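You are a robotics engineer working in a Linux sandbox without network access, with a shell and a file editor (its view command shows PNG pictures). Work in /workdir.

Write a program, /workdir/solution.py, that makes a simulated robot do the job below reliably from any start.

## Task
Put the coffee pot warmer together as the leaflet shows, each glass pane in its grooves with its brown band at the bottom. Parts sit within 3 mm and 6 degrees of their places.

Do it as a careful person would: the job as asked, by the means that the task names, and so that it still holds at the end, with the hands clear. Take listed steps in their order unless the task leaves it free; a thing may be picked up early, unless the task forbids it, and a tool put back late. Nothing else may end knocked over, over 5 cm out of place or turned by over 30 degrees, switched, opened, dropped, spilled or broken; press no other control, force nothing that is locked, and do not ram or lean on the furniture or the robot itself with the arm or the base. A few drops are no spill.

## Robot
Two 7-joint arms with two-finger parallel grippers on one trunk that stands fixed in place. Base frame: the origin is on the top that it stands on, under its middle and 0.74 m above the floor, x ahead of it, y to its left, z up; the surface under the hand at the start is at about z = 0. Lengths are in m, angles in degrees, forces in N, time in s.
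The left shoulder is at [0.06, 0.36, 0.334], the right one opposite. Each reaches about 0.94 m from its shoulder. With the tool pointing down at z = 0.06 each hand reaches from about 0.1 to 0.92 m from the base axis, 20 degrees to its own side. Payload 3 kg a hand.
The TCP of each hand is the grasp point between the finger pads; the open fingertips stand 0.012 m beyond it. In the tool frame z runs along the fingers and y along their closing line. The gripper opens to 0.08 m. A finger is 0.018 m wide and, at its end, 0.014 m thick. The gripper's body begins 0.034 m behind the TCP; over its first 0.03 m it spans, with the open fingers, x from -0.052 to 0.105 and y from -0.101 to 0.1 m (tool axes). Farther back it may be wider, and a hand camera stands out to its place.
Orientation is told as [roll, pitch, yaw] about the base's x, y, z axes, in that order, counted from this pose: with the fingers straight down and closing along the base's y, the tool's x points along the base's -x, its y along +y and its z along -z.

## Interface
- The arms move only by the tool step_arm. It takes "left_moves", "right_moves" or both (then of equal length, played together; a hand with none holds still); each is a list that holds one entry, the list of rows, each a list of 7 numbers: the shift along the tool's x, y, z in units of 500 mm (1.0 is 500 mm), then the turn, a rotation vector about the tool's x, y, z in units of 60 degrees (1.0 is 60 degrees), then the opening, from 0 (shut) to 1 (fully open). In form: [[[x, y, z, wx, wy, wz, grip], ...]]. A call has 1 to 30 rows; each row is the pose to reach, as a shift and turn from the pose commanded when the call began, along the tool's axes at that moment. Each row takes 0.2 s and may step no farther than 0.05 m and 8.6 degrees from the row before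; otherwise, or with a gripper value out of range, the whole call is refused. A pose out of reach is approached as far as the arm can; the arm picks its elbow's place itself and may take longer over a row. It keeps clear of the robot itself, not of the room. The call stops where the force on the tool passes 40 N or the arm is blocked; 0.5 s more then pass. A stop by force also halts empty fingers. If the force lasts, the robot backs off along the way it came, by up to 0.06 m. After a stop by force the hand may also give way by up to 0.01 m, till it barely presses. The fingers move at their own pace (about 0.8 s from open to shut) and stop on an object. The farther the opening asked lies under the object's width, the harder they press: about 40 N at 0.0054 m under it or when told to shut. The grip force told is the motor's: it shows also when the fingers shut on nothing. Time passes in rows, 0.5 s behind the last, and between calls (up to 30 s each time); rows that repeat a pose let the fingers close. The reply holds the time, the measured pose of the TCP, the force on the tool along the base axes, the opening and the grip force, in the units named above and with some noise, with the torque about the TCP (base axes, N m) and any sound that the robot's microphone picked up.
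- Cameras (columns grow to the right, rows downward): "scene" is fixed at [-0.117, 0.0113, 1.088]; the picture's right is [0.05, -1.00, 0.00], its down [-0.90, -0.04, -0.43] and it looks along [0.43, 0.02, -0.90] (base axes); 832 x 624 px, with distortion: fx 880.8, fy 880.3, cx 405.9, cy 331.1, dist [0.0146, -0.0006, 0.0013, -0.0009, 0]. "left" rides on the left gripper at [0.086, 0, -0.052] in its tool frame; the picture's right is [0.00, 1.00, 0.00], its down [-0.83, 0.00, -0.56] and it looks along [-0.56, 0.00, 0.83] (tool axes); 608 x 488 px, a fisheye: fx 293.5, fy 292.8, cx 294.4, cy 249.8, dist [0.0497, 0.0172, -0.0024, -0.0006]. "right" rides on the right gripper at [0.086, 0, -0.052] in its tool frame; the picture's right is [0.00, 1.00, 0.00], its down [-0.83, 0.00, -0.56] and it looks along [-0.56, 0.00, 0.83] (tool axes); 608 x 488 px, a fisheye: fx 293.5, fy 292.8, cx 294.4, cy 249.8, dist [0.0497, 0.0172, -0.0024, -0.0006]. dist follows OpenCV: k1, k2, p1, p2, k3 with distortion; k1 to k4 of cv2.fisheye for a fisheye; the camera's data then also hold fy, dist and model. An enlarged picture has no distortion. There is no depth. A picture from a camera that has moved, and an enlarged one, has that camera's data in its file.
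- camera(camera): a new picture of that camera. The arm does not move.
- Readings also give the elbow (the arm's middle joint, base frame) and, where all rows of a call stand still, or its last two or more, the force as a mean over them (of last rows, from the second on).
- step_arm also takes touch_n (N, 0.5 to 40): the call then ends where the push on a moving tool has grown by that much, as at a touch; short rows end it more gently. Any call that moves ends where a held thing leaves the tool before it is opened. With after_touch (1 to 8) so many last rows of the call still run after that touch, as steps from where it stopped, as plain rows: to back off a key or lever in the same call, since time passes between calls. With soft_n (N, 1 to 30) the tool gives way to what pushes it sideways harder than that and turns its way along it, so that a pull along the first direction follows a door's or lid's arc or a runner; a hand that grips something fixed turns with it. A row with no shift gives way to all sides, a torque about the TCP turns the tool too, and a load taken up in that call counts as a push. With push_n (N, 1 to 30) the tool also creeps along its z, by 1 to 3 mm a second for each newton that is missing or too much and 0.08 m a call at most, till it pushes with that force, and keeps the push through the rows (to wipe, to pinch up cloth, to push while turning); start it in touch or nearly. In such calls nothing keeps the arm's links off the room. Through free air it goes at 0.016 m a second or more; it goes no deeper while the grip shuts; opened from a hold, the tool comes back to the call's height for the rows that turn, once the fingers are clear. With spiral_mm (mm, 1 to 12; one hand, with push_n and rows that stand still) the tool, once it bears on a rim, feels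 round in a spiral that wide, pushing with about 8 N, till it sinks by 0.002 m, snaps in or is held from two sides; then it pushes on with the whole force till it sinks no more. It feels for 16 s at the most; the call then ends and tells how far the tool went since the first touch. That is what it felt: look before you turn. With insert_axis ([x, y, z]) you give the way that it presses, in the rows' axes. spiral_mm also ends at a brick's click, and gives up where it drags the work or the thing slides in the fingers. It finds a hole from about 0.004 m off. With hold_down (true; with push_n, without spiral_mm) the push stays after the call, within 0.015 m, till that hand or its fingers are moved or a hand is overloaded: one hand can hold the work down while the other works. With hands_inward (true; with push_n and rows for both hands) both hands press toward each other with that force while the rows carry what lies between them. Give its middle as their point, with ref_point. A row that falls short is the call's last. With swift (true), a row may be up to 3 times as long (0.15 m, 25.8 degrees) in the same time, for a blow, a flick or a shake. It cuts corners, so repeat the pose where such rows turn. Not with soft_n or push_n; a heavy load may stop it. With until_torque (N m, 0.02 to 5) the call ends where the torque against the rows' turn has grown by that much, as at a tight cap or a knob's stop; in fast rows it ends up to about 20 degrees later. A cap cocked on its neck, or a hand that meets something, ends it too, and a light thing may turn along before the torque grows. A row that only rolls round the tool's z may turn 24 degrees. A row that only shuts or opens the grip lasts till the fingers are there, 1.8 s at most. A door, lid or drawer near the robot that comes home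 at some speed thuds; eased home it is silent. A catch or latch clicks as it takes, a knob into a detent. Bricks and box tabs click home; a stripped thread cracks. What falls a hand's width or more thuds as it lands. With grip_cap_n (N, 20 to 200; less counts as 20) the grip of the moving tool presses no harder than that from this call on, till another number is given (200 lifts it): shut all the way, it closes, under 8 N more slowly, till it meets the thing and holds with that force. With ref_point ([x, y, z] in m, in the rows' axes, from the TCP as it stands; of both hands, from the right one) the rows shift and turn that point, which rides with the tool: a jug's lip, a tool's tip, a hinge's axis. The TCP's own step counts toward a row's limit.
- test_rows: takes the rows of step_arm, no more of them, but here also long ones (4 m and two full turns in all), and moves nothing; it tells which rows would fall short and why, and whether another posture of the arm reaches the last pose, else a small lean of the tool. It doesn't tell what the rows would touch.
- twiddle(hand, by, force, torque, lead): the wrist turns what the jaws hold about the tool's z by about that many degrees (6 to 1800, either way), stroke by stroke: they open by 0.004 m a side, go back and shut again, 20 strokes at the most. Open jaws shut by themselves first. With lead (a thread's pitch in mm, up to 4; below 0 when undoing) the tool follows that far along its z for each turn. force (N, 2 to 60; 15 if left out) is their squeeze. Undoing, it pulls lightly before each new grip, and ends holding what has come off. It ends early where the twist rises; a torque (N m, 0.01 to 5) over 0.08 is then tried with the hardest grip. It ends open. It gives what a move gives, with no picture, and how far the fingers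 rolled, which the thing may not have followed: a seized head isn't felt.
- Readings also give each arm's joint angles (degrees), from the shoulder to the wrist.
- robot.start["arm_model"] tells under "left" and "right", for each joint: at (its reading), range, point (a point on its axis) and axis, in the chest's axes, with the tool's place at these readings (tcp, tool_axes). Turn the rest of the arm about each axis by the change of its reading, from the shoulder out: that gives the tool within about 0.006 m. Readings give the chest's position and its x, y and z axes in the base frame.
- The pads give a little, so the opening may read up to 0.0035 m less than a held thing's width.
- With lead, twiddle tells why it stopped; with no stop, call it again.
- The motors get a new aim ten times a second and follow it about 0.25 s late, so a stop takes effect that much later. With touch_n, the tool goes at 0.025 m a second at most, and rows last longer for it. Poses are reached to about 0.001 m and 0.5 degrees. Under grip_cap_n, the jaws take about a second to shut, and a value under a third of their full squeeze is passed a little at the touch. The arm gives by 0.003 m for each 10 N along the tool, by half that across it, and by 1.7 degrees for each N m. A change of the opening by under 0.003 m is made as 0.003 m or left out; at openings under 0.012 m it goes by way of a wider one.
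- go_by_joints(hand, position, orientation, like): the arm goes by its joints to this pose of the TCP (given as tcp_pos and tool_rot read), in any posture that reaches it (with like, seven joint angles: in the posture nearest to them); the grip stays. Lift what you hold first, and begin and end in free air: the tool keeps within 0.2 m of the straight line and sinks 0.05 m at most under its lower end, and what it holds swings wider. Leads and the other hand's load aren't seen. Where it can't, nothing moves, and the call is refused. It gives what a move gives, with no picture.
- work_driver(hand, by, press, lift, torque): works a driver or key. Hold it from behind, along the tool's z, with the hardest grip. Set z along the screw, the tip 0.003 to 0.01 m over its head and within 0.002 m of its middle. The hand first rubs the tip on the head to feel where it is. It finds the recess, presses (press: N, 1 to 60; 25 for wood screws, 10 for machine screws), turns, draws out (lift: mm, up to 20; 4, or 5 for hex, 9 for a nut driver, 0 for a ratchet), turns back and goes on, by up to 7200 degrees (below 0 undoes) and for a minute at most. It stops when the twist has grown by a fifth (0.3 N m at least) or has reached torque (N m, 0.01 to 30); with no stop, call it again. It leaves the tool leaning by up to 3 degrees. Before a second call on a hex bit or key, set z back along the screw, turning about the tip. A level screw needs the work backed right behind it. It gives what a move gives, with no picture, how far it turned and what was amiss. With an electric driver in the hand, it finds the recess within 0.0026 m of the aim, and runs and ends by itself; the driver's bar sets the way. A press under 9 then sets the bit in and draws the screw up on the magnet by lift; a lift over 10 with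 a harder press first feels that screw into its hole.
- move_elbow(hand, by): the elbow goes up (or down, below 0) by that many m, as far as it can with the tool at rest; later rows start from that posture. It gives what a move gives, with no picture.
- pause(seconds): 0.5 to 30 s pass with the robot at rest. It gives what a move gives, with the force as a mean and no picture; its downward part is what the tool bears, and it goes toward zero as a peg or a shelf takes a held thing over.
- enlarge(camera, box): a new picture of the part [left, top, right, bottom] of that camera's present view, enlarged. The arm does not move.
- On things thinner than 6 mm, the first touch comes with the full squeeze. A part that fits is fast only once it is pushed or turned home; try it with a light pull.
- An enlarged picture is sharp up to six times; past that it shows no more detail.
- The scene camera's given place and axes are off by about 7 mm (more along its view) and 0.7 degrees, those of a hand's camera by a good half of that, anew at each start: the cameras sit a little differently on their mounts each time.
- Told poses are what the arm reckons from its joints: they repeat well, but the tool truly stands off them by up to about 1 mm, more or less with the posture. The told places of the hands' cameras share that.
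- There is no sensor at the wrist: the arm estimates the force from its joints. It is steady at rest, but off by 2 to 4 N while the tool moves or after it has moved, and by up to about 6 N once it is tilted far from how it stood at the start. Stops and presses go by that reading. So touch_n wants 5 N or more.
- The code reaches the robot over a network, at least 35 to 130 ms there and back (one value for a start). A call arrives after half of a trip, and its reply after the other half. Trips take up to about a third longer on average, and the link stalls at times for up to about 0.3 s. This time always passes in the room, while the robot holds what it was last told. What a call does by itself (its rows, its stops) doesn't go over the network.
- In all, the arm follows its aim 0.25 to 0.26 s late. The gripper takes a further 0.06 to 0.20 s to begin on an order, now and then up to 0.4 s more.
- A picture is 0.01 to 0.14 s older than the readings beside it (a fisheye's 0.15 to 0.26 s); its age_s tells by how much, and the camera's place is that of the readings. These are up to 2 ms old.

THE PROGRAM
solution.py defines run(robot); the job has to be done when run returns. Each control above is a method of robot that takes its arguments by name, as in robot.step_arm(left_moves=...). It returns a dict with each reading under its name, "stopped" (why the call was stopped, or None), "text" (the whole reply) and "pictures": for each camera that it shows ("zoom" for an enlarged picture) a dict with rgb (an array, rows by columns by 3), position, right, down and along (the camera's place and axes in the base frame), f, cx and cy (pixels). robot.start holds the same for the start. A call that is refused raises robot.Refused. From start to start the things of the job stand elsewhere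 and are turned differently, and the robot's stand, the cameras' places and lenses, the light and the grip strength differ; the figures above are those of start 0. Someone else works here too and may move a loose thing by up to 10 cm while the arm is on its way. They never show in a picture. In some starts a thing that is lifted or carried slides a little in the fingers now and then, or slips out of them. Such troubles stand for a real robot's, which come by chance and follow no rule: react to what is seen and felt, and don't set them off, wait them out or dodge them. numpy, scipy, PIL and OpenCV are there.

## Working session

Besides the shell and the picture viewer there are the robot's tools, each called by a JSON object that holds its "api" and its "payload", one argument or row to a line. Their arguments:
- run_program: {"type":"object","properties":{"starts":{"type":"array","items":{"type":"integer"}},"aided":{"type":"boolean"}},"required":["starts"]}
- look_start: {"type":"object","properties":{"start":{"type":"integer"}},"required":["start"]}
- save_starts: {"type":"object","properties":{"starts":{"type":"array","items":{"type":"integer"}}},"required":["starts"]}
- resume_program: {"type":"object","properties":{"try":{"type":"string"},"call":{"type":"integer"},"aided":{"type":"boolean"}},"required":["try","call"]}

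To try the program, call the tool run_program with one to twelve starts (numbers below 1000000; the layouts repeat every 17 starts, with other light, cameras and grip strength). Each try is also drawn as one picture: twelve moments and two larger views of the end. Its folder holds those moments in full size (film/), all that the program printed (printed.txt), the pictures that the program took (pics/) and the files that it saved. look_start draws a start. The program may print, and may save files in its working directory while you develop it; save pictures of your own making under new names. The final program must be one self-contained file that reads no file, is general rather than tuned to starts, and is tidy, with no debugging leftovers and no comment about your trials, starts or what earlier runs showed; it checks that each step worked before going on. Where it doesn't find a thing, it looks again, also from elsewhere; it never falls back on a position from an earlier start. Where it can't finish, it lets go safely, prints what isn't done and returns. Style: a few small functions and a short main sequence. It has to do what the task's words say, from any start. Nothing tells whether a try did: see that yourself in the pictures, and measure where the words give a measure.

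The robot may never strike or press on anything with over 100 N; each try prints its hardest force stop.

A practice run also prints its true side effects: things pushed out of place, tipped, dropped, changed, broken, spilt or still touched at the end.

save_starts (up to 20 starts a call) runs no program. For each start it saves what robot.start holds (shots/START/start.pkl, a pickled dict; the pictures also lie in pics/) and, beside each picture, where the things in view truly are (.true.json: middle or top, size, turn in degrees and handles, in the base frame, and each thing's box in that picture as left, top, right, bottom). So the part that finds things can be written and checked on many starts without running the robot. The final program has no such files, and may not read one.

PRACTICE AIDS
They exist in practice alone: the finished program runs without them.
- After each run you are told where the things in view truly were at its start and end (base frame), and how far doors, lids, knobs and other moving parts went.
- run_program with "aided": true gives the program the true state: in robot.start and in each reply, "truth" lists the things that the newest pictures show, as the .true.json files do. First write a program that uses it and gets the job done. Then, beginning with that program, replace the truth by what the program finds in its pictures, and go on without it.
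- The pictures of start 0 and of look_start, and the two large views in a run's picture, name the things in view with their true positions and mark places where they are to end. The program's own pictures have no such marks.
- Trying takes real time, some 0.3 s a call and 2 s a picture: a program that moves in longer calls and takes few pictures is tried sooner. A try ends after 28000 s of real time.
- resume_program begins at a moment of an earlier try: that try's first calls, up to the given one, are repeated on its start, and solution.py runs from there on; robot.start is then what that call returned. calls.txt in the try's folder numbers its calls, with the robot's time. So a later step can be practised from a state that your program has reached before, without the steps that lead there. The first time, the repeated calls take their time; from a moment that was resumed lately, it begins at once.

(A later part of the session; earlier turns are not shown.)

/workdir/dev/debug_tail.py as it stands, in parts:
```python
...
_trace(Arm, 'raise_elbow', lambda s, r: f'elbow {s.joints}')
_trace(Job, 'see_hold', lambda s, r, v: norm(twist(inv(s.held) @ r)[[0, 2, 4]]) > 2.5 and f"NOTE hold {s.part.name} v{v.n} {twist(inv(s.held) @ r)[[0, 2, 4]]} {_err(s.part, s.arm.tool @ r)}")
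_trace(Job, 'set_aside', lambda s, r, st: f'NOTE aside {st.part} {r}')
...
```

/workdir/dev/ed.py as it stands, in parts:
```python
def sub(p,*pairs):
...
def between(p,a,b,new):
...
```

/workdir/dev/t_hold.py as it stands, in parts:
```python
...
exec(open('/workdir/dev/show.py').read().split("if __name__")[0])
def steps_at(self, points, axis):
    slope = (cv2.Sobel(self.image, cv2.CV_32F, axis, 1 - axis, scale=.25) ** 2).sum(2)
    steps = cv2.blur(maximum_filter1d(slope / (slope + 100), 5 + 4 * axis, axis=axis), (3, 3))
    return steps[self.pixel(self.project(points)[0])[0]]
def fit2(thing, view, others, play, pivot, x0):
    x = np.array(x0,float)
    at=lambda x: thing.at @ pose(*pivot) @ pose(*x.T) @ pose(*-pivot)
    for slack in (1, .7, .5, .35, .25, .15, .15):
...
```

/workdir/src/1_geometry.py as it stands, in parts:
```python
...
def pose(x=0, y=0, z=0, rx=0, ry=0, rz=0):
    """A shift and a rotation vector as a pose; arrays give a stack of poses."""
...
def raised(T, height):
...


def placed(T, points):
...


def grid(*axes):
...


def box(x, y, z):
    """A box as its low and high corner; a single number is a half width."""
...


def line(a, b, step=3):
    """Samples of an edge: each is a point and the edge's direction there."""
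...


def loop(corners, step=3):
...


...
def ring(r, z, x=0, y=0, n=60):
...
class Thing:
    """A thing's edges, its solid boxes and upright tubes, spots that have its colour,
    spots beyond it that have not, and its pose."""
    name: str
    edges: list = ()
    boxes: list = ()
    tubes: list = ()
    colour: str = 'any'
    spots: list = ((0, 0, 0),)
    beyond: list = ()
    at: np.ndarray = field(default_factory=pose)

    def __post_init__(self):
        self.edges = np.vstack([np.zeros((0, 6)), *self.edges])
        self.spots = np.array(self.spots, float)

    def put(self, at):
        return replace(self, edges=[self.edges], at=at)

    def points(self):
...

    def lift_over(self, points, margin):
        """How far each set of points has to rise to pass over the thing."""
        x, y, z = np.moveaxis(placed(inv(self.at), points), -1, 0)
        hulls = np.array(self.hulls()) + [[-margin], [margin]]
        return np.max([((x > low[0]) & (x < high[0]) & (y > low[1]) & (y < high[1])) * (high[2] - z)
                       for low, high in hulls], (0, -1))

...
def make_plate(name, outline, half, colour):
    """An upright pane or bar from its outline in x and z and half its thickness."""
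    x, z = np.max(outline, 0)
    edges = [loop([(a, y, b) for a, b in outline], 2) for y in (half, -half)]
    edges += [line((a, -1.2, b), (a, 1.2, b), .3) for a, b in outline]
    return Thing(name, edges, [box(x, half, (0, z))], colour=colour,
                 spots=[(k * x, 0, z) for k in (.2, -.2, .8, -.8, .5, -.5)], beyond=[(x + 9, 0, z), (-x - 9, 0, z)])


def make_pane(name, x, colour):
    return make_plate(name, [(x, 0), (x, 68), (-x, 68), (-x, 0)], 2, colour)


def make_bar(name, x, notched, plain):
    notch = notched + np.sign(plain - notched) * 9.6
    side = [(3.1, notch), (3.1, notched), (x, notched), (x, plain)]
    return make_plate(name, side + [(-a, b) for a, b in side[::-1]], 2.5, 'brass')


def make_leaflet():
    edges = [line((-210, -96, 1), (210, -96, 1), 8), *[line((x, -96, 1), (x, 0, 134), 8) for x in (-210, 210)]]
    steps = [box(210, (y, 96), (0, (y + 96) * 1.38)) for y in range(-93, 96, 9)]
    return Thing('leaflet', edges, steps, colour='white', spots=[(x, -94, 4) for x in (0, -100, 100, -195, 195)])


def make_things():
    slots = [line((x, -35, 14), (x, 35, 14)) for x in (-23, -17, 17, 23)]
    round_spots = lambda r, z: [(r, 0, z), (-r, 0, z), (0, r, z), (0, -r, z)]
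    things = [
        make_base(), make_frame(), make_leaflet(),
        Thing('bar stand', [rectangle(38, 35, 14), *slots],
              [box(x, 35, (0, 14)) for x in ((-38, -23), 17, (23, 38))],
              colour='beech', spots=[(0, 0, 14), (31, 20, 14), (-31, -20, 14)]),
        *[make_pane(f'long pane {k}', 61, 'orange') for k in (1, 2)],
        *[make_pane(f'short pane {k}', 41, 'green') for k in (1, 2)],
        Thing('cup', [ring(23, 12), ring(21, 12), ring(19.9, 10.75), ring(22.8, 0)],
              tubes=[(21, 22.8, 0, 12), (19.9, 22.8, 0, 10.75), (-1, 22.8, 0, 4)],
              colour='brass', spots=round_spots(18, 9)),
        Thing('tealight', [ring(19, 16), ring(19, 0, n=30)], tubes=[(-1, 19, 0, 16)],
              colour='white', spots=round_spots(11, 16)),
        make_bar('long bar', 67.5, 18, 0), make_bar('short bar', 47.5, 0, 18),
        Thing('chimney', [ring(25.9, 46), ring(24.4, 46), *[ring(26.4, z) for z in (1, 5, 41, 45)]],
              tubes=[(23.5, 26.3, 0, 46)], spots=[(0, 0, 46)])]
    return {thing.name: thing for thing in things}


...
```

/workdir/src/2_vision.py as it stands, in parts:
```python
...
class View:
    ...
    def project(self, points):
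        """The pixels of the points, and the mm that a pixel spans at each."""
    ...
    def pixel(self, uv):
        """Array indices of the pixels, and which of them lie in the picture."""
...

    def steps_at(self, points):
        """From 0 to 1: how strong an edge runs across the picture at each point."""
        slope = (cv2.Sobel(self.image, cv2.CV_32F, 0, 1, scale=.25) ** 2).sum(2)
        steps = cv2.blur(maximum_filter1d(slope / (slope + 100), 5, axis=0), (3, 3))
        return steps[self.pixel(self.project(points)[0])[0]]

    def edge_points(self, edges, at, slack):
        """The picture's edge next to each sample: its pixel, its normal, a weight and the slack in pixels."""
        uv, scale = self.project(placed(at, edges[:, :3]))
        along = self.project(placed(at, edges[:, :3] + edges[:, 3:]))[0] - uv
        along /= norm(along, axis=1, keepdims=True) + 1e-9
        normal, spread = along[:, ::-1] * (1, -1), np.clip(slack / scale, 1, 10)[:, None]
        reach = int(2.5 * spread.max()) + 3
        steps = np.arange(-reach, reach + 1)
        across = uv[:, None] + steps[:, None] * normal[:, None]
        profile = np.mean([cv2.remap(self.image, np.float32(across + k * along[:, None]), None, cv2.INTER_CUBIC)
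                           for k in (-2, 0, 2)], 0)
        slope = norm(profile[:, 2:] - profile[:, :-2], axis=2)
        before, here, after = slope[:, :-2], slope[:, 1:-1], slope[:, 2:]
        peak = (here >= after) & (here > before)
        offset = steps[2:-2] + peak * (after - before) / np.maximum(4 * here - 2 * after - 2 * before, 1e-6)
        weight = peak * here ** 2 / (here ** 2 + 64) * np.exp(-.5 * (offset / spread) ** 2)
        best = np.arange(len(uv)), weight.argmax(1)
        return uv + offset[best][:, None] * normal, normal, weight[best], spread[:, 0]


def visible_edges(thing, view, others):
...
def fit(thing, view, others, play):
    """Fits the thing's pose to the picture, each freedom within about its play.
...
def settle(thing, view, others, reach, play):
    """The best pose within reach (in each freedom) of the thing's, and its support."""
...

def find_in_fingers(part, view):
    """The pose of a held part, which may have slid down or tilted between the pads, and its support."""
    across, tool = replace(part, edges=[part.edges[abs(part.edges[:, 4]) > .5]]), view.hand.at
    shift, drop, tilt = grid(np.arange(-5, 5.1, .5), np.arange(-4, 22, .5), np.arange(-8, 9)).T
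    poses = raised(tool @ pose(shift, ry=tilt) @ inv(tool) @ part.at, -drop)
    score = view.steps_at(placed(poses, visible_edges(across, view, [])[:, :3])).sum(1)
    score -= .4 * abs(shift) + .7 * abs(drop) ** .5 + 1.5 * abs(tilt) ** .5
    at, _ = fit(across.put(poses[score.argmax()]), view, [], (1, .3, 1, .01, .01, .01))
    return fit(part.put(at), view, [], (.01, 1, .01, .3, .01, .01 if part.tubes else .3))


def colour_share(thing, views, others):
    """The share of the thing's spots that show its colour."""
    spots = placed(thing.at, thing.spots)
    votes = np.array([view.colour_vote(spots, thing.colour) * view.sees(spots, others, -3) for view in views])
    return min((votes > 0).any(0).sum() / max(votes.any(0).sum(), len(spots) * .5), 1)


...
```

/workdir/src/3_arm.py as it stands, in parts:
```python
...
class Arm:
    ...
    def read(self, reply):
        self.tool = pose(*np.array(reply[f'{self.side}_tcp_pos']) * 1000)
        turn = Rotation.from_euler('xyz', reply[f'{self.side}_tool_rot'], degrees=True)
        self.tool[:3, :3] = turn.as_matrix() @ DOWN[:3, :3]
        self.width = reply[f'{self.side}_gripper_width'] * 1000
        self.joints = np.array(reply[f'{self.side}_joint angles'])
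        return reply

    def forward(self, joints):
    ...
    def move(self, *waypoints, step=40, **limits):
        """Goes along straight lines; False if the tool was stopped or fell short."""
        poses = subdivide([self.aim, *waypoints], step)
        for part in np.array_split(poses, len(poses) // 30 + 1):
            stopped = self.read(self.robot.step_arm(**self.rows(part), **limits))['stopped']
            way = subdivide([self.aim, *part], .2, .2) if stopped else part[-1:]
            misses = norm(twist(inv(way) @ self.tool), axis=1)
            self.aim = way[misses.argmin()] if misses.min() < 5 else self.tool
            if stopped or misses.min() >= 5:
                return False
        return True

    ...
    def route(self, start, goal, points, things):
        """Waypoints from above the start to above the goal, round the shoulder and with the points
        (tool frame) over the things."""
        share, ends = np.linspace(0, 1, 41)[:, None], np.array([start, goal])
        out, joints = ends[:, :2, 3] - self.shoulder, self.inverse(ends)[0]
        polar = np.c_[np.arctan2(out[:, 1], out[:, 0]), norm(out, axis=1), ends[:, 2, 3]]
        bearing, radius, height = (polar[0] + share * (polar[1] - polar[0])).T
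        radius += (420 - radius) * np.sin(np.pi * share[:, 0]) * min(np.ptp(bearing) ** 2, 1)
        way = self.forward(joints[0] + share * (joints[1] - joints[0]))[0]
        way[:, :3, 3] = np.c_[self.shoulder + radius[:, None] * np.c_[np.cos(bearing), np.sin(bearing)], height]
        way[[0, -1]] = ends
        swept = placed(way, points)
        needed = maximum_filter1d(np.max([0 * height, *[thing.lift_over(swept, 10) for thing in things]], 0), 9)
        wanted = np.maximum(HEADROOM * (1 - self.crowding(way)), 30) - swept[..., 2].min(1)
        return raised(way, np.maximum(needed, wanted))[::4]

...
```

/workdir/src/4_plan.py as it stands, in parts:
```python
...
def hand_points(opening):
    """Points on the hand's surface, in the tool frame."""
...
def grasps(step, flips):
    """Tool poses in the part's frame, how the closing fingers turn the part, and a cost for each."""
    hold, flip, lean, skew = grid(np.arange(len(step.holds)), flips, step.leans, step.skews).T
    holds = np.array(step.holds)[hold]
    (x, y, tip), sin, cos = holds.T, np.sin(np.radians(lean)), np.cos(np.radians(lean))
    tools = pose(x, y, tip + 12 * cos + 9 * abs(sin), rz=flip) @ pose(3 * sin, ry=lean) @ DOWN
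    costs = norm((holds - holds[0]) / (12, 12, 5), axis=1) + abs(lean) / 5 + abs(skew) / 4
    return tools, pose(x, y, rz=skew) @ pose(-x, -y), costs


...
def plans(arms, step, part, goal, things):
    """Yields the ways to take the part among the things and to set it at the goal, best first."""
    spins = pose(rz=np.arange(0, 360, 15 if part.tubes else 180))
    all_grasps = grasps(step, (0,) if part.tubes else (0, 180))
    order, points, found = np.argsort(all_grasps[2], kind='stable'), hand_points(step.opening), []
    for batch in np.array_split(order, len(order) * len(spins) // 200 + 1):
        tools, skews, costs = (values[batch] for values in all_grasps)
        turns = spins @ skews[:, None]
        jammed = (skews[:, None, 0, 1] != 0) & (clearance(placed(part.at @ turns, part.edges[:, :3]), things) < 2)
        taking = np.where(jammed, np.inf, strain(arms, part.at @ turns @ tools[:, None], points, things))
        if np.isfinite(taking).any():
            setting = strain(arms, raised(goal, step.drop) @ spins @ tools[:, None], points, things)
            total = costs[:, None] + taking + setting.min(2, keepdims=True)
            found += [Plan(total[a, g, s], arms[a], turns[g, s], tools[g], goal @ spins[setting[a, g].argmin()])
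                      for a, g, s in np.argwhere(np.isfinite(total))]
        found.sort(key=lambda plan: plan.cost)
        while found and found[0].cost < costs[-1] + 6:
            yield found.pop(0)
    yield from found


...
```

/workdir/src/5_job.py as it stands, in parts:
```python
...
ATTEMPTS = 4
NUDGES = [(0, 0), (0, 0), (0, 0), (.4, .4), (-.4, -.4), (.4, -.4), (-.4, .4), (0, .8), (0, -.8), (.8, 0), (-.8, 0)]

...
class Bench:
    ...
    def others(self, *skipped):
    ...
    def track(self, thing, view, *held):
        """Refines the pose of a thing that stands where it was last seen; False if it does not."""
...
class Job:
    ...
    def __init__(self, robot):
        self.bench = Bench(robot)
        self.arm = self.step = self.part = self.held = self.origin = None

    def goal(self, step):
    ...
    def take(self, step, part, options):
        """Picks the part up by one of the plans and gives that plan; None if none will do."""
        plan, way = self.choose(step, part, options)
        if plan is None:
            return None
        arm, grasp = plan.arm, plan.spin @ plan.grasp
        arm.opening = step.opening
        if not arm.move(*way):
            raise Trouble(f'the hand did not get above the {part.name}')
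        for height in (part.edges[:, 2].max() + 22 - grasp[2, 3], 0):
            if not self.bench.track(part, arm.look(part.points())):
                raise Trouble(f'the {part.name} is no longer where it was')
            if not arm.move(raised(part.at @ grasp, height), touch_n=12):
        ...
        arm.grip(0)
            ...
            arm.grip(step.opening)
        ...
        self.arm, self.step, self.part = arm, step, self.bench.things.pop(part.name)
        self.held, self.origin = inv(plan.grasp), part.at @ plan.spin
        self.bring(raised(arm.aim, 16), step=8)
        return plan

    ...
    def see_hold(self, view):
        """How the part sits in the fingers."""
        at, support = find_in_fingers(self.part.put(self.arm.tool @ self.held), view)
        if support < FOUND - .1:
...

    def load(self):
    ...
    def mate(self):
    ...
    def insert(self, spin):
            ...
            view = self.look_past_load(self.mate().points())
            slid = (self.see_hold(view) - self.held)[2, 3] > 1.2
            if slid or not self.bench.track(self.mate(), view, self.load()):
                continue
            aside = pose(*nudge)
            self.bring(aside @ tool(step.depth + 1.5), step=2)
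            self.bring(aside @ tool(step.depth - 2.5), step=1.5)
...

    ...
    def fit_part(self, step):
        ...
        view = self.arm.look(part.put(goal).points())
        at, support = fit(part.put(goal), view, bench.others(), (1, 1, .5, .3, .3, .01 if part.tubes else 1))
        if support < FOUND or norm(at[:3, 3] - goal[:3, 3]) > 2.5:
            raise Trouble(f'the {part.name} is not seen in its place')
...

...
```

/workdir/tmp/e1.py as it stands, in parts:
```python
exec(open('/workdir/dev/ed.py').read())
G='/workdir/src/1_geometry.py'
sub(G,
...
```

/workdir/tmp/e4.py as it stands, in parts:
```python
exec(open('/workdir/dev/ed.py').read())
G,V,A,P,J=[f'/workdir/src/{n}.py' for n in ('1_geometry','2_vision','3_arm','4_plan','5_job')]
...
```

```bash
cd /workdir; export OMP_NUM_THREADS=1; cp -r src tmp/src_ctx4; python - <<'E'
exec(open('dev/ed.py').read())
G,V,A,P,J=('src/1_geometry.py','src/2_vision.py','src/3_arm.py','src/4_plan.py','src/5_job.py')
sub(G,
("""    spots beyond it that have not, and its pose.\"\"\"""","""    spots beyond it that have not, the room that a passing hand leaves it, and its pose.\"\"\""""),
("""    beyond: list = ()
""","""    beyond: list = ()
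    berth: float = 10
"""),
("def lift_over(self, points, margin):","def lift_over(self, points):"),
("[[-margin], [margin]]","[[-self.berth], [self.berth]]"),
("""    x, z = np.max(outline, 0)
    edges = [loop([(a, y, b) for a, b in outline], 2) for y in (half, -half)]
    edges += [line((a, -1.2, b), (a, 1.2, b), .3) for a, b in outline]
    return Thing(name, edges, [box(x, half, (0, z))], colour=colour,""",
"""    (x, z), foot = np.max(outline, 0), np.min(outline, 0)[1]
    edges = [loop([(a, y, b) for a, b in outline], 2) for y in (half, -half)]
    edges += [line((a, -1.2, b), (a, 1.2, b), .3) for a, b in outline]
    return Thing(name, edges, [box(x, half, (foot, z))], colour=colour,"""),
("[(x, 0), (x, 68), (-x, 68), (-x, 0)]","[(x, .1), (x, 67.9), (-x, 67.9), (-x, .1)]"),
("{k}', 61, 'orange'","{k}', 60.9, 'orange'"),("{k}', 41, 'green'","{k}', 40.9, 'green'"),
("make_bar('long bar', 67.5, 18, 0), make_bar('short bar', 47.5, 0, 18),","make_bar('long bar', 67.3, 17.8, .2), make_bar('short bar', 47.3, .2, 17.8),"),
("np.sign(plain - notched) * 9.6","np.sign(plain - notched) * 9.4"),
("""    return Thing('leaflet', edges, steps, colour='white', spots=[(x, -94, 4) for x in (0, -100, 100, -195, 195)])""",
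"""    spots = [(x, -94, 4) for x in (0, -100, 100, -195, 195)]
    return Thing('leaflet', edges, steps, colour='white', spots=spots, berth=40)"""),
("""[ring(25.9, 46), ring(24.4, 46), *[ring(26.4, z) for z in (1, 5, 41, 45)]],
              tubes=[(23.5, 26.3, 0, 46)]""","""[ring(23.6, 45.3), *[ring(26.6, z) for z in (1, 5, 41, 45.1)]],
              tubes=[(23.6, 26.3, 0, 45.4)]"""))
between(V,"    def steps_at","    def edge_points",'''    def steps_at(self, points, axis):
        """From 0 to 1: how sharply the picture changes downward (axis 0) or sideways (1) near each point."""
        slope = (cv2.Sobel(self.image, cv2.CV_32F, axis, 1 - axis, scale=.25) ** 2).sum(2)
        steps = cv2.blur(maximum_filter1d(slope / (slope + 100), 5 + 4 * axis, axis=axis), (3, 3))
        return steps[self.pixel(self.project(points)[0])[0]]

''')
between(V,"def find_in_fingers","def colour_share",'''def find_in_fingers(part, view):
    """The pose of a held part, which may have slid down or tilted between the pads, and its support."""
    edges, tool = visible_edges(part, view, []), view.hand.at
    ends, sides = edges[abs(edges[:, 4]) > .5, :3], edges[abs(edges[:, 4]) <= .5, :3]
    sides = sides[norm(sides[:, None] - ends, axis=2).min(1, initial=np.inf) < 12]
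    shift, drop, tilt = grid(np.arange(-5, 5.1, .5), np.arange(-4, 22, .5), np.arange(-10, 11)).T
    poses = raised(tool @ pose(shift, ry=tilt) @ inv(tool) @ part.at, -drop)
    score = view.steps_at(placed(poses, ends), 0).sum(1) + view.steps_at(placed(poses, sides), 1).sum(1)
    score -= .4 * abs(shift) + .7 * abs(drop) ** .5 + 1.5 * abs(tilt) ** .5
    across = replace(part, edges=[part.edges[abs(part.edges[:, 4]) > .5]], at=poses[score.argmax()])
    at, _ = fit(across, view, [], (1, .3, 1, .01, .01, .01))
    return fit(part.put(at), view, [], (.01, 1, .01, .3, .01, .01 if part.tubes else .3))


''')
sub(A,
("""        self.joints = np.array(reply[f'{self.side}_joint angles'])
""","""        self.joints = np.array(reply[f'{self.side}_joint angles'])
        self.force = norm(reply[f'{self.side}_contact_force'])
"""),
("""            self.aim = way[misses.argmin()] if misses.min() < 5 else self.tool
""","""            pressing = not stopped and self.force > 8 and misses.min() < 15
            self.aim = way[misses.argmin()] if misses.min() < 5 or pressing else self.tool
"""),
("thing.lift_over(swept, 10)","thing.lift_over(swept)"))
sub(P,
("""    costs = norm((holds - holds[0]) / (12, 12, 5), axis=1) + abs(lean) / 5 + abs(skew) / 4
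""","""    from_camera = np.maximum(x * np.where(flip, 1, -1), 0)
    costs = norm((holds - holds[0]) / (12, 12, 5), axis=1) + abs(lean) / 5 + abs(skew) / 4 + from_camera / 5
"""),
("""    order, points, found = np.argsort(all_grasps[2], kind='stable'), hand_points(step.opening), []
""","""    order, points, found = np.argsort(all_grasps[2], kind='stable'), hand_points(step.opening), []
    shut = hand_points(step.width)
    open_and_shut = np.r_[points, shut[shut[:, 2] > -20]]
"""),
("spins @ tools[:, None], points, things)\n            total","spins @ tools[:, None], open_and_shut, things)\n            total"))
sub(J,
("NUDGES = [(0, 0), (0, 0), (0, 0), (.4, .4), (-.4, -.4), (.4, -.4), (-.4, .4), (0, .8), (0, -.8), (.8, 0), (-.8, 0)]",
 "NUDGES = [(0, 0), (0, 0), (.8, 0), (-.8, 0), (0, .6), (0, -.6), (1.6, 0), (-1.6, 0), (2.4, 0), (-2.4, 0)]"),
("self.arm = self.step = self.part = self.held = self.origin = None","self.arm = self.step = self.part = self.taken = self.held = self.origin = None"),
("        self.held, self.origin = inv(plan.grasp), part.at @ plan.spin\n","        self.taken, self.held, self.origin = inv(plan.grasp), inv(plan.grasp), part.at @ plan.spin\n"),
("find_in_fingers(self.part.put(self.arm.tool @ self.held), view)","find_in_fingers(self.part.put(self.arm.tool @ self.taken), view)"),
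("""            slid = (self.see_hold(view) - self.held)[2, 3] > 1.2
            if slid or not self.bench.track(self.mate(), view, self.load()):
                continue
            aside = pose(*nudge)
""","""            slide = (arm.tool @ (self.see_hold(view) - self.held))[2, 3]
            if slide < -1.5:
                self.held = inv(arm.tool) @ raised(self.load().at, slide)
            if not self.bench.track(self.mate(), view, self.load()):
                continue
            aside = pose(*(self.goal(step) @ spin)[:2, :2] @ nudge)
"""),
("""        at, support = fit(part.put(goal), view, bench.others(), (1, 1, .5, .3, .3, .01 if part.tubes else 1))
""","""        play = (2, 2, .5, .3, .3, .01 if part.tubes else 1)
        at, support = settle(part.put(goal), view, bench.others(), (3, 3, 0, 0, 0, 0), play)
"""))
E
sed -i 's/ f"NOTE hold {s.part.name}/ f"NOTE hold {s.part.name}/' dev/debug_tail.py; dev/build.sh; (python dev/t_plan.py 0 1 2 3 4 5 6 7 8 > tmp/p1.txt &); python dev/t_plan.py 9 10 11 12 13 14 15 16; sleep 5; cat tmp/p1.txt
```

```text
1194 solution.py
9 r12/12° l9 r9/12° l6 l6 l9 l5 l5 LONG BAR(l20/12°T; early l9) SHORT BAR(-; early l19x42T) 66s
10 r8 TEALIGHT(-; early r26/35°) r5 r5 l5 r6 r4 l5 l6 SHORT BAR(l18/24°x26T; early l21/24°x26T) 68s
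11 r9 l11/12° r5 l5 l5 l6 r5 l6 l8 l13x17 21s
12 r12 l9 r9 l5 l5 l5 r4 l5 l12 r15/12°x26T 26s
13 l11/12° l12 l8/12° l5 l7 l6 l4 r9/12° LONG BAR(l21/12°x38T; early l5) SHORT BAR(r19/45°x27; early r20/55°x19) 53s
14 r12/12° TEALIGHT(r43/12°; early r21/35°) r8/12° l6 l5 l8 r5 l5 l7x12 SHORT BAR(l15/24°x26; early l17/24°x26) 41s
15 l9 r9 CHIMNEY(l15/24°; early l14/35°) r5 r5 r6 r4 r6 LONG BAR(r16/24°x38T; early r15x62T) l9x17 34s
16 l9 r8 r6 r5 r5 r6 r4 l5 l9x25 l10x17 16s
0 r11 l9 r8 r5 l5 r6 r4 l5 l10x25 l7x17 18s
1 l9 l9 CHIMNEY(l25/24°; early l12/35°) r5 r6 r6 r4 l5 LONG BAR(l21/35°x51; early l16/12°x63) l12/12°x17 51s
2 r10 r12 r8 r5 l5 r6 r4 l5 LONG BAR(l19/24°x38T; early l20/24°x63) l8x17 58s
3 l7 r11 r8 l5 l5 l5 r5 r14/24° l12/12°x13T l10x17 19s
4 CUP(l15/12°; early l9/24°) l8 r7 l5 l5 l5 l5 l7x20 l9 SHORT BAR(r25/55°x28T; early r26/55°x44) 64s
5 r8 l11/12° r5 l5 l5 l5 r4 l5 l15/35°x39 l9x17 24s
6 r13/12° r8 l5 r6 r5 SHORT PANE 1(r34/24°x26; early r29/35°x27) r7 r5 r8 r9x17 22s
7 r7 TEALIGHT(r24/12°; early r16/24°) r8/12° r5 r5 r5 r4 r5 r8 r11x17 20s
```

{"api": "run_program", "payload": {
  "starts": [51,52,53,54,55,56,57,58,59,60,61,62],
  "aided": true
}}

```text
start 51: the program ran to its end; ended at 689 s after 417 calls; force stops 0; side effects: none; picture: runs/016_start51/film.png
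truly, at the start (base frame, m): brass candle cup middle [0.158, 0.165, 0.006], turned -113.0 degrees; white tealight middle [0.169, -0.002, 0.008], turned 174.0 degrees; short glass chimney middle [0.263, 0.311, 0.023], turned -156.0 degrees; short green glass pane middle [0.28, 0.124, 0.04], turned -83.0 degrees; short green glass pane middle [0.319, 0.129, 0.04], turned -83.0 degrees; long orange glass pane middle [0.359, 0.133, 0.04], turned -83.0 degrees; long orange glass pane middle [0.399, 0.138, 0.04], turned -83.0 degrees; bronze crown frame middle [0.422, -0.301, 0.008], turned -48.0 degrees; long brass grate bar middle [0.238, -0.292, 0.009], turned -35.0 degrees; short brass grate bar middle [0.132, -0.056, 0.009], turned -174.0 degrees; leaflet middle [0.64, -0.076, 0.133], turned -90.0 degrees; beech pane stand middle [0.339, 0.131, 0.01], turned -83.0 degrees; bronze warmer base middle [0.315, -0.03, 0.047], turned -90.0 degrees
truly, at the end (base frame, m): brass candle cup middle [0.315, -0.029, 0.016], turned -70.0 degrees; white tealight middle [0.315, -0.029, 0.022], turned -141.0 degrees; short glass chimney middle [0.315, -0.029, 0.037], turned -96.0 degrees; short green glass pane middle [0.314, -0.095, 0.048], turned 180.0 degrees; short green glass pane middle [0.316, 0.035, 0.048], turned 0.0 degrees; long orange glass pane middle [0.36, -0.03, 0.048], turned -90.0 degrees; long orange glass pane middle [0.27, -0.03, 0.048], turned -90.0 degrees; bronze crown frame middle [0.315, -0.03, 0.092], turned -90.0 degrees; long brass grate bar middle [0.315, -0.03, 0.1], turned -90.0 degrees; short brass grate bar middle [0.315, -0.03, 0.1], turned -180.0 degrees
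the frame is no longer where it was
The warmer is put together.

start 52: the program ran to its end; ended at 824 s after 405 calls; force stops 0; side effects: none; picture: runs/016_start52/film.png
truly, at the start (base frame, m): brass candle cup middle [0.176, -0.122, 0.006], turned 169.0 degrees; white tealight middle [0.479, 0.245, 0.008], turned -81.0 degrees; short glass chimney middle [0.106, -0.019, 0.023], turned 33.0 degrees; short green glass pane middle [0.302, 0.158, 0.04], turned -72.0 degrees; short green glass pane middle [0.341, 0.17, 0.04], turned -72.0 degrees; long orange glass pane middle [0.379, 0.182, 0.04], turned -72.0 degrees; long orange glass pane middle [0.417, 0.194, 0.04], turned -72.0 degrees; bronze crown frame middle [0.408, -0.266, 0.008], turned -86.0 degrees; long brass grate bar middle [0.23, -0.073, 0.009], turned -86.0 degrees; short brass grate bar middle [0.166, -0.21, 0.009], turned -1.0 degrees; leaflet middle [0.613, -0.031, 0.133], turned -98.0 degrees; beech pane stand middle [0.36, 0.176, 0.01], turned -72.0 degrees; bronze warmer base middle [0.315, -0.03, 0.047], turned -90.0 degrees; beech bar stand middle [0.275, -0.22, 0.007], turned -90.0 degrees
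truly, at the end (base frame, m): brass candle cup middle [0.315, -0.029, 0.016], turned 79.0 degrees; white tealight middle [0.315, -0.029, 0.022], turned 9.0 degrees; short glass chimney middle [0.316, -0.029, 0.037], turned -178.0 degrees; short green glass pane middle [0.322, 0.167, 0.044], turned -73.0 degrees; short green glass pane middle [0.344, 0.171, 0.04], turned -73.0 degrees; long orange glass pane middle [0.27, -0.029, 0.048], turned -90.0 degrees; long orange glass pane middle [0.36, -0.03, 0.048], turned -90.0 degrees; bronze crown frame middle [0.408, -0.266, 0.008], turned -86.0 degrees; long brass grate bar middle [0.23, -0.073, 0.009], turned -86.0 degrees; short brass grate bar middle [0.166, -0.21, 0.009], turned -1.0 degrees
the short pane 1 slipped out of the fingers
the short pane 1 is no longer where it was
the short pane 1 is no longer where it was
the short pane 1 cannot be reached
Not done: short pane 1, short pane 2, frame, long bar, short bar

start 53: the program ran to its end; ended at 815 s after 530 calls; force stops 0; side effects: none; picture: runs/016_start53/film.png
truly, at the start (base frame, m): brass candle cup middle [0.29, 0.287, 0.006], turned -101.0 degrees; white tealight middle [0.078, 0.149, 0.008], turned 104.0 degrees; short glass chimney middle [0.158, 0.174, 0.023], turned -162.0 degrees; short green glass pane middle [0.338, 0.159, 0.04], turned -78.0 degrees; short green glass pane middle [0.377, 0.167, 0.04], turned -78.0 degrees; long orange glass pane middle [0.416, 0.175, 0.04], turned -78.0 degrees; long orange glass pane middle [0.456, 0.183, 0.04], turned -78.0 degrees; bronze crown frame middle [0.438, -0.228, 0.008], turned 101.0 degrees; long brass grate bar middle [0.167, -0.24, 0.009], turned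 125.0 degrees; short brass grate bar middle [0.19, -0.134, 0.009], turned 168.0 degrees; leaflet middle [0.634, -0.05, 0.133], turned -90.0 degrees; bronze warmer base middle [0.315, -0.03, 0.047], turned -90.0 degrees; beech pane stand middle [0.397, 0.171, 0.01], turned -78.0 degrees; beech bar stand middle [0.275, -0.22, 0.007], turned -90.0 degrees
truly, at the end (base frame, m): brass candle cup middle [0.315, -0.031, 0.016], turned -177.0 degrees; white tealight middle [0.315, -0.031, 0.022], turned -167.0 degrees; short glass chimney middle [0.314, -0.03, 0.037], turned -132.0 degrees; short green glass pane middle [0.316, -0.095, 0.048], turned 0.0 degrees; short green glass pane middle [0.315, 0.035, 0.048], turned -180.0 degrees; long orange glass pane middle [0.27, -0.031, 0.048], turned -90.0 degrees; long orange glass pane middle [0.36, -0.03, 0.048], turned -90.0 degrees; bronze crown frame middle [0.315, -0.031, 0.092], turned 90.0 degrees; long brass grate bar middle [0.316, -0.031, 0.1], turned -90.0 degrees; short brass grate bar middle [0.315, -0.031, 0.1], turned 0.0 degrees
the short pane 1 does not go into its place
The warmer is put together.

start 54: the program ran to its end; ended at 1202 s after 687 calls; force stops 0; side effects: none; picture: runs/016_start54/film.png
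truly, at the start (base frame, m): brass candle cup middle [0.475, -0.028, 0.006], turned -157.0 degrees; white tealight middle [0.085, 0.103, 0.008], turned -38.0 degrees; short glass chimney middle [0.275, 0.256, 0.023], turned 28.0 degrees; short green glass pane middle [0.344, 0.093, 0.04], turned -77.0 degrees; short green glass pane middle [0.383, 0.101, 0.04], turned -77.0 degrees; long orange glass pane middle [0.422, 0.11, 0.04], turned -77.0 degrees; long orange glass pane middle [0.461, 0.119, 0.04], turned -77.0 degrees; bronze crown frame middle [0.306, -0.42, 0.008], turned -99.0 degrees; long brass grate bar middle [0.132, -0.049, 0.009], turned 43.0 degrees; leaflet middle [0.64, -0.116, 0.133], turned -90.0 degrees; beech pane stand middle [0.403, 0.106, 0.01], turned -77.0 degrees
truly, at the end (base frame, m): brass candle cup middle [0.316, -0.08, 0.016], turned 155.0 degrees; short glass chimney middle [0.316, -0.08, 0.037], turned -107.0 degrees; short green glass pane middle [0.315, -0.145, 0.048], turned 180.0 degrees; short green glass pane middle [0.315, -0.015, 0.048], turned 180.0 degrees; long orange glass pane middle [0.36, -0.081, 0.048], turned -90.0 degrees; long orange glass pane middle [0.27, -0.081, 0.048], turned -90.0 degrees; bronze crown frame middle [0.308, -0.421, 0.008], turned -99.0 degrees
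the cup is no longer where it was
the frame does not go into its place
the frame does not go into its place
the frame does not go into its place
Not done: frame, long bar, short bar

start 55: the program ran to its end; ended at 593 s after 322 calls; force stops 0; side effects: none; picture: runs/016_start55/film.png
truly, at the start (base frame, m): brass candle cup middle [0.116, -0.034, 0.006], turned 146.0 degrees; white tealight middle [0.494, 0.083, 0.008], turned -171.0 degrees; short glass chimney middle [0.315, 0.189, 0.023], turned 5.0 degrees; short green glass pane middle [0.299, 0.036, 0.04], turned -72.0 degrees; short green glass pane middle [0.337, 0.048, 0.04], turned -72.0 degrees; long orange glass pane middle [0.375, 0.06, 0.04], turned -72.0 degrees; long orange glass pane middle [0.413, 0.072, 0.04], turned -72.0 degrees; bronze crown frame middle [0.431, -0.307, 0.008], turned -86.0 degrees; long brass grate bar middle [0.106, -0.179, 0.009], turned -146.0 degrees; short brass grate bar middle [0.203, -0.38, 0.009], turned 102.0 degrees; leaflet middle [0.636, -0.172, 0.133], turned -88.0 degrees; beech bar stand middle [0.275, -0.32, 0.007], turned -90.0 degrees; bronze warmer base middle [0.315, -0.13, 0.047], turned -90.0 degrees; beech pane stand middle [0.356, 0.054, 0.01], turned -72.0 degrees
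truly, at the end (base frame, m): brass candle cup middle [0.315, -0.131, 0.018], turned 117.0 degrees; white tealight middle [0.494, 0.083, 0.008], turned -171.0 degrees; short glass chimney middle [0.315, 0.189, 0.023], turned 5.0 degrees; short green glass pane middle [0.301, 0.036, 0.04], turned -72.0 degrees; short green glass pane middle [0.337, 0.048, 0.04], turned -72.0 degrees; long orange glass pane middle [0.375, 0.06, 0.04], turned -72.0 degrees; long orange glass pane middle [0.413, 0.072, 0.04], turned -72.0 degrees; bronze crown frame middle [0.431, -0.307, 0.008], turned -86.0 degrees; long brass grate bar middle [0.106, -0.179, 0.009], turned -146.0 degrees; short brass grate bar middle [0.164, 0.136, 0.009], turned -179.0 degrees
the cup is not seen in its place
not found: cup
not found: cup
not found: cup
Not done: cup, tealight, chimney, long pane 1, long pane 2, short pane 1, short pane 2, frame, long bar, short bar

start 56: the program ran to its end; ended at 642 s after 391 calls; force stops 0; side effects: none; picture: runs/016_start56/film.png
truly, at the start (base frame, m): brass candle cup middle [0.178, 0.072, 0.006], turned -21.0 degrees; white tealight middle [0.485, 0.248, 0.008], turned 105.0 degrees; short glass chimney middle [0.277, 0.177, 0.023], turned -145.0 degrees; short green glass pane middle [0.381, 0.146, 0.04], turned -91.0 degrees; short green glass pane middle [0.421, 0.145, 0.04], turned -91.0 degrees; long orange glass pane middle [0.461, 0.144, 0.04], turned -91.0 degrees; long orange glass pane middle [0.501, 0.144, 0.04], turned -91.0 degrees; bronze crown frame middle [0.459, -0.259, 0.008], turned -92.0 degrees; long brass grate bar middle [0.045, -0.099, 0.009], turned 2.0 degrees; leaflet middle [0.641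, -0.046, 0.133], turned -92.0 degrees; beech pane stand middle [0.441, 0.145, 0.01], turned -91.0 degrees; bronze warmer base middle [0.315, -0.03, 0.047], turned -90.0 degrees; beech bar stand middle [0.275, -0.22, 0.007], turned -90.0 degrees
truly, at the end (base frame, m): brass candle cup middle [0.315, -0.03, 0.016], turned -35.0 degrees; white tealight middle [0.314, -0.03, 0.022], turned -35.0 degrees; short glass chimney middle [0.315, -0.03, 0.037], turned 170.0 degrees; short green glass pane middle [0.315, -0.095, 0.048], turned 0.0 degrees; short green glass pane middle [0.314, 0.035, 0.048], turned 180.0 degrees; long orange glass pane middle [0.36, -0.031, 0.048], turned -90.0 degrees; long orange glass pane middle [0.27, -0.031, 0.048], turned -90.0 degrees; bronze crown frame middle [0.315, -0.03, 0.092], turned -90.0 degrees; long brass grate bar middle [0.316, -0.03, 0.1], turned -90.0 degrees; short brass grate bar middle [0.316, -0.03, 0.1], turned -180.0 degrees
The warmer is put together.

start 57: the program ran to its end; ended at 596 s after 306 calls; force stops 0; side effects: none; picture: runs/016_start57/film.png
truly, at the start (base frame, m): brass candle cup middle [0.292, 0.417, 0.006], turned -54.0 degrees; white tealight middle [0.451, -0.039, 0.008], turned -156.0 degrees; short glass chimney middle [0.478, 0.323, 0.023], turned 179.0 degrees; short green glass pane middle [0.23, 0.28, 0.04], turned -108.0 degrees; short green glass pane middle [0.268, 0.268, 0.04], turned -108.0 degrees; long orange glass pane middle [0.306, 0.256, 0.04], turned -108.0 degrees; long orange glass pane middle [0.344, 0.244, 0.04], turned -108.0 degrees; bronze crown frame middle [0.441, -0.209, 0.008], turned -6.0 degrees; long brass grate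 bar middle [0.136, 0.16, 0.009], turned 71.0 degrees; short brass grate bar middle [0.453, 0.047, 0.009], turned -49.0 degrees; leaflet middle [0.644, 0.034, 0.133], turned -90.0 degrees; beech pane stand middle [0.287, 0.262, 0.01], turned -108.0 degrees; bronze warmer base middle [0.315, 0.07, 0.047], turned -90.0 degrees
truly, at the end (base frame, m): brass candle cup middle [0.316, 0.07, 0.016], turned 155.0 degrees; white tealight middle [0.316, 0.07, 0.022], turned -66.0 degrees; short glass chimney middle [0.316, 0.07, 0.037], turned 119.0 degrees; short green glass pane middle [0.228, 0.281, 0.04], turned -107.0 degrees; short green glass pane middle [0.266, 0.269, 0.04], turned -107.0 degrees; long orange glass pane middle [0.305, 0.257, 0.04], turned -107.0 degrees; long orange glass pane middle [0.27, 0.07, 0.048], turned -90.0 degrees; bronze crown frame middle [0.441, -0.209, 0.008], turned -6.0 degrees; long brass grate bar middle [0.136, 0.16, 0.009], turned 71.0 degrees; short brass grate bar middle [0.453, 0.047, 0.009], turned -49.0 degrees
the long pane 2 is no longer where it was
the long pane 2 is no longer where it was
the long pane 2 is no longer where it was
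the long pane 2 is no longer where it was
Not done: long pane 2, short pane 1, short pane 2, frame, long bar, short bar

start 58: the program ran to its end; ended at 629 s after 394 calls; force stops 0; side effects: none; picture: runs/016_start58/film.png
truly, at the start (base frame, m): brass candle cup middle [0.432, 0.074, 0.006], turned -64.0 degrees; white tealight middle [0.206, 0.37, 0.008], turned -15.0 degrees; short glass chimney middle [0.378, 0.404, 0.023], turned 63.0 degrees; short green glass pane middle [0.356, 0.284, 0.04], turned -99.0 degrees; short green glass pane middle [0.396, 0.278, 0.04], turned -99.0 degrees; long orange glass pane middle [0.435, 0.272, 0.04], turned -99.0 degrees; long orange glass pane middle [0.475, 0.265, 0.04], turned -99.0 degrees; bronze crown frame middle [0.437, -0.095, 0.008], turned -9.0 degrees; long brass grate bar middle [0.24, 0.241, 0.009], turned 147.0 degrees; short brass grate bar middle [0.101, 0.081, 0.009], turned -141.0 degrees; leaflet middle [0.644, 0.06, 0.133], turned -89.0 degrees; bronze warmer base middle [0.315, 0.07, 0.047], turned -90.0 degrees; beech pane stand middle [0.415, 0.275, 0.01], turned -99.0 degrees
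truly, at the end (base frame, m): brass candle cup middle [0.316, 0.07, 0.016], turned 31.0 degrees; white tealight middle [0.316, 0.071, 0.022], turned 82.0 degrees; short glass chimney middle [0.316, 0.07, 0.037], turned -84.0 degrees; short green glass pane middle [0.316, 0.135, 0.048], turned 0.0 degrees; short green glass pane middle [0.315, 0.005, 0.048], turned 180.0 degrees; long orange glass pane middle [0.361, 0.07, 0.048], turned -90.0 degrees; long orange glass pane middle [0.27, 0.07, 0.048], turned -90.0 degrees; bronze crown frame middle [0.315, 0.07, 0.092], turned -90.0 degrees; long brass grate bar middle [0.315, 0.071, 0.1], turned 90.0 degrees; short brass grate bar middle [0.314, 0.071, 0.1], turned 0.0 degrees
The warmer is put together.

start 59: the program ran to its end; ended at 617 s after 382 calls; force stops 0; side effects: none; picture: runs/016_start59/film.png
truly, at the start (base frame, m): brass candle cup middle [0.16, 0.094, 0.006], turned 136.0 degrees; white tealight middle [0.467, -0.103, 0.008], turned -20.0 degrees; short glass chimney middle [0.26, 0.021, 0.023], turned 85.0 degrees; short green glass pane middle [0.326, 0.038, 0.04], turned -83.0 degrees; short green glass pane middle [0.365, 0.043, 0.04], turned -83.0 degrees; long orange glass pane middle [0.405, 0.048, 0.04], turned -83.0 degrees; long orange glass pane middle [0.444, 0.053, 0.04], turned -83.0 degrees; bronze crown frame middle [0.412, -0.328, 0.008], turned -91.0 degrees; long brass grate bar middle [0.404, -0.159, 0.009], turned 81.0 degrees; short brass grate bar middle [0.328, -0.297, 0.009], turned 90.0 degrees; leaflet middle [0.615, -0.132, 0.133], turned -90.0 degrees; beech pane stand middle [0.385, 0.046, 0.01], turned -83.0 degrees
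truly, at the end (base frame, m): brass candle cup middle [0.315, -0.13, 0.016], turned 32.0 degrees; white tealight middle [0.315, -0.129, 0.022], turned 99.0 degrees; short glass chimney middle [0.314, -0.13, 0.037], turned 40.0 degrees; short green glass pane middle [0.315, -0.065, 0.048], turned 180.0 degrees; short green glass pane middle [0.316, -0.195, 0.048], turned 180.0 degrees; long orange glass pane middle [0.36, -0.131, 0.048], turned -90.0 degrees; long orange glass pane middle [0.27, -0.131, 0.048], turned -90.0 degrees; bronze crown frame middle [0.315, -0.131, 0.092], turned -90.0 degrees; long brass grate bar middle [0.315, -0.131, 0.1], turned -90.0 degrees; short brass grate bar middle [0.315, -0.131, 0.1], turned 180.0 degrees
The warmer is put together.

start 60: the program ran to its end; ended at 741 s after 440 calls; force stops 0; side effects: none; picture: runs/016_start60/film.png
truly, at the start (base frame, m): brass candle cup middle [0.16, 0.077, 0.006], turned 79.0 degrees; white tealight middle [0.143, -0.014, 0.008], turned -74.0 degrees; short glass chimney middle [0.321, 0.221, 0.023], turned -23.0 degrees; short green glass pane middle [0.253, 0.087, 0.04], turned -126.0 degrees; short green glass pane middle [0.285, 0.063, 0.04], turned -126.0 degrees; long orange glass pane middle [0.317, 0.04, 0.04], turned -126.0 degrees; long orange glass pane middle [0.35, 0.016, 0.04], turned -126.0 degrees; bronze crown frame middle [0.371, -0.356, 0.008], turned 170.0 degrees; long brass grate bar middle [0.108, -0.123, 0.009], turned -93.0 degrees; short brass grate bar middle [0.225, -0.28, 0.009], turned 14.0 degrees; leaflet middle [0.541, -0.035, 0.133], turned -92.0 degrees; bronze warmer base middle [0.265, -0.13, 0.047], turned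 -90.0 degrees; beech bar stand middle [0.22, -0.337, 0.007], turned -113.0 degrees; beech pane stand middle [0.301, 0.052, 0.01], turned -126.0 degrees
truly, at the end (base frame, m): brass candle cup middle [0.32, -0.042, 0.016], turned -169.0 degrees; white tealight middle [0.32, -0.042, 0.022], turned 53.0 degrees; short glass chimney middle [0.32, -0.041, 0.037], turned 100.0 degrees; short green glass pane middle [0.359, -0.093, 0.048], turned 37.0 degrees; short green glass pane middle [0.28, 0.01, 0.048], turned -143.0 degrees; long orange glass pane middle [0.355, -0.014, 0.048], turned -53.0 degrees; long orange glass pane middle [0.284, -0.069, 0.048], turned -53.0 degrees; bronze crown frame middle [0.32, -0.042, 0.092], turned 127.0 degrees; long brass grate bar middle [0.32, -0.041, 0.1], turned 127.0 degrees; short brass grate bar middle [0.32, -0.042, 0.1], turned -143.0 degrees
the short bar is no longer where it was
The warmer is put together.

start 61: the program ran to its end; ended at 947 s after 576 calls; force stops 0; side effects: none; picture: runs/016_start61/film.png
truly, at the start (base frame, m): brass candle cup middle [0.226, 0.127, 0.006], turned -72.0 degrees; white tealight middle [0.078, 0.24, 0.008], turned -179.0 degrees; short glass chimney middle [0.138, 0.075, 0.023], turned 88.0 degrees; short green glass pane middle [0.361, 0.186, 0.04], turned -112.0 degrees; short green glass pane middle [0.399, 0.171, 0.04], turned -112.0 degrees; long orange glass pane middle [0.436, 0.156, 0.04], turned -112.0 degrees; long orange glass pane middle [0.473, 0.141, 0.04], turned -112.0 degrees; bronze crown frame middle [0.388, -0.27, 0.008], turned 87.0 degrees; short brass grate bar middle [0.158, -0.229, 0.009], turned 123.0 degrees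; leaflet middle [0.625, -0.163, 0.133], turned -86.0 degrees; beech pane stand middle [0.417, 0.164, 0.01], turned -112.0 degrees; bronze warmer base middle [0.315, -0.03, 0.047], turned -90.0 degrees; beech bar stand middle [0.275, -0.22, 0.007], turned -90.0 degrees
truly, at the end (base frame, m): brass candle cup middle [0.316, -0.03, 0.016], turned -42.0 degrees; short glass chimney middle [0.315, -0.029, 0.037], turned 28.0 degrees; short green glass pane middle [0.315, -0.095, 0.048], turned 0.0 degrees; short green glass pane middle [0.315, 0.035, 0.048], turned 0.0 degrees; long orange glass pane middle [0.36, -0.03, 0.048], turned -90.0 degrees; long orange glass pane middle [0.27, -0.03, 0.048], turned -90.0 degrees; bronze crown frame middle [0.314, -0.03, 0.092], turned 90.0 degrees; long brass grate bar middle [0.312, -0.023, 0.105], turned -88.0 degrees; short brass grate bar middle [0.313, -0.03, 0.113], turned -1.0 degrees
the tealight is no longer where it was
the short bar is not seen in its place
the short bar cannot be reached
the short bar cannot be reached
Not done: short bar

start 62: the program ran to its end; ended at 612 s after 381 calls; force stops 0; side effects: none; picture: runs/016_start62/film.png
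truly, at the start (base frame, m): brass candle cup middle [0.316, 0.235, 0.006], turned 86.0 degrees; white tealight middle [0.423, -0.001, 0.008], turned 62.0 degrees; short glass chimney middle [0.219, 0.112, 0.023], turned -11.0 degrees; short green glass pane middle [0.342, 0.149, 0.04], turned -114.0 degrees; short green glass pane middle [0.379, 0.132, 0.04], turned -114.0 degrees; long orange glass pane middle [0.415, 0.116, 0.04], turned -114.0 degrees; long orange glass pane middle [0.452, 0.099, 0.04], turned -114.0 degrees; bronze crown frame middle [0.428, -0.259, 0.008], turned -94.0 degrees; long brass grate bar middle [0.145, -0.132, 0.009], turned -100.0 degrees; short brass grate bar middle [0.212, -0.218, 0.009], turned -101.0 degrees; leaflet middle [0.632, -0.134, 0.133], turned -93.0 degrees; beech pane stand middle [0.397, 0.124, 0.01], turned -114.0 degrees; bronze warmer base middle [0.315, -0.08, 0.047], turned -90.0 degrees
truly, at the end (base frame, m): brass candle cup middle [0.315, -0.081, 0.016], turned 11.0 degrees; white tealight middle [0.315, -0.08, 0.022], turned 17.0 degrees; short glass chimney middle [0.316, -0.08, 0.037], turned -12.0 degrees; short green glass pane middle [0.315, -0.145, 0.048], turned 0.0 degrees; short green glass pane middle [0.315, -0.015, 0.048], turned -180.0 degrees; long orange glass pane middle [0.36, -0.08, 0.048], turned -90.0 degrees; long orange glass pane middle [0.27, -0.08, 0.048], turned -90.0 degrees; bronze crown frame middle [0.315, -0.08, 0.092], turned -90.0 degrees; long brass grate bar middle [0.315, -0.08, 0.1], turned -90.0 degrees; short brass grate bar middle [0.315, -0.08, 0.1], turned 0.0 degrees
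The warmer is put together.
```

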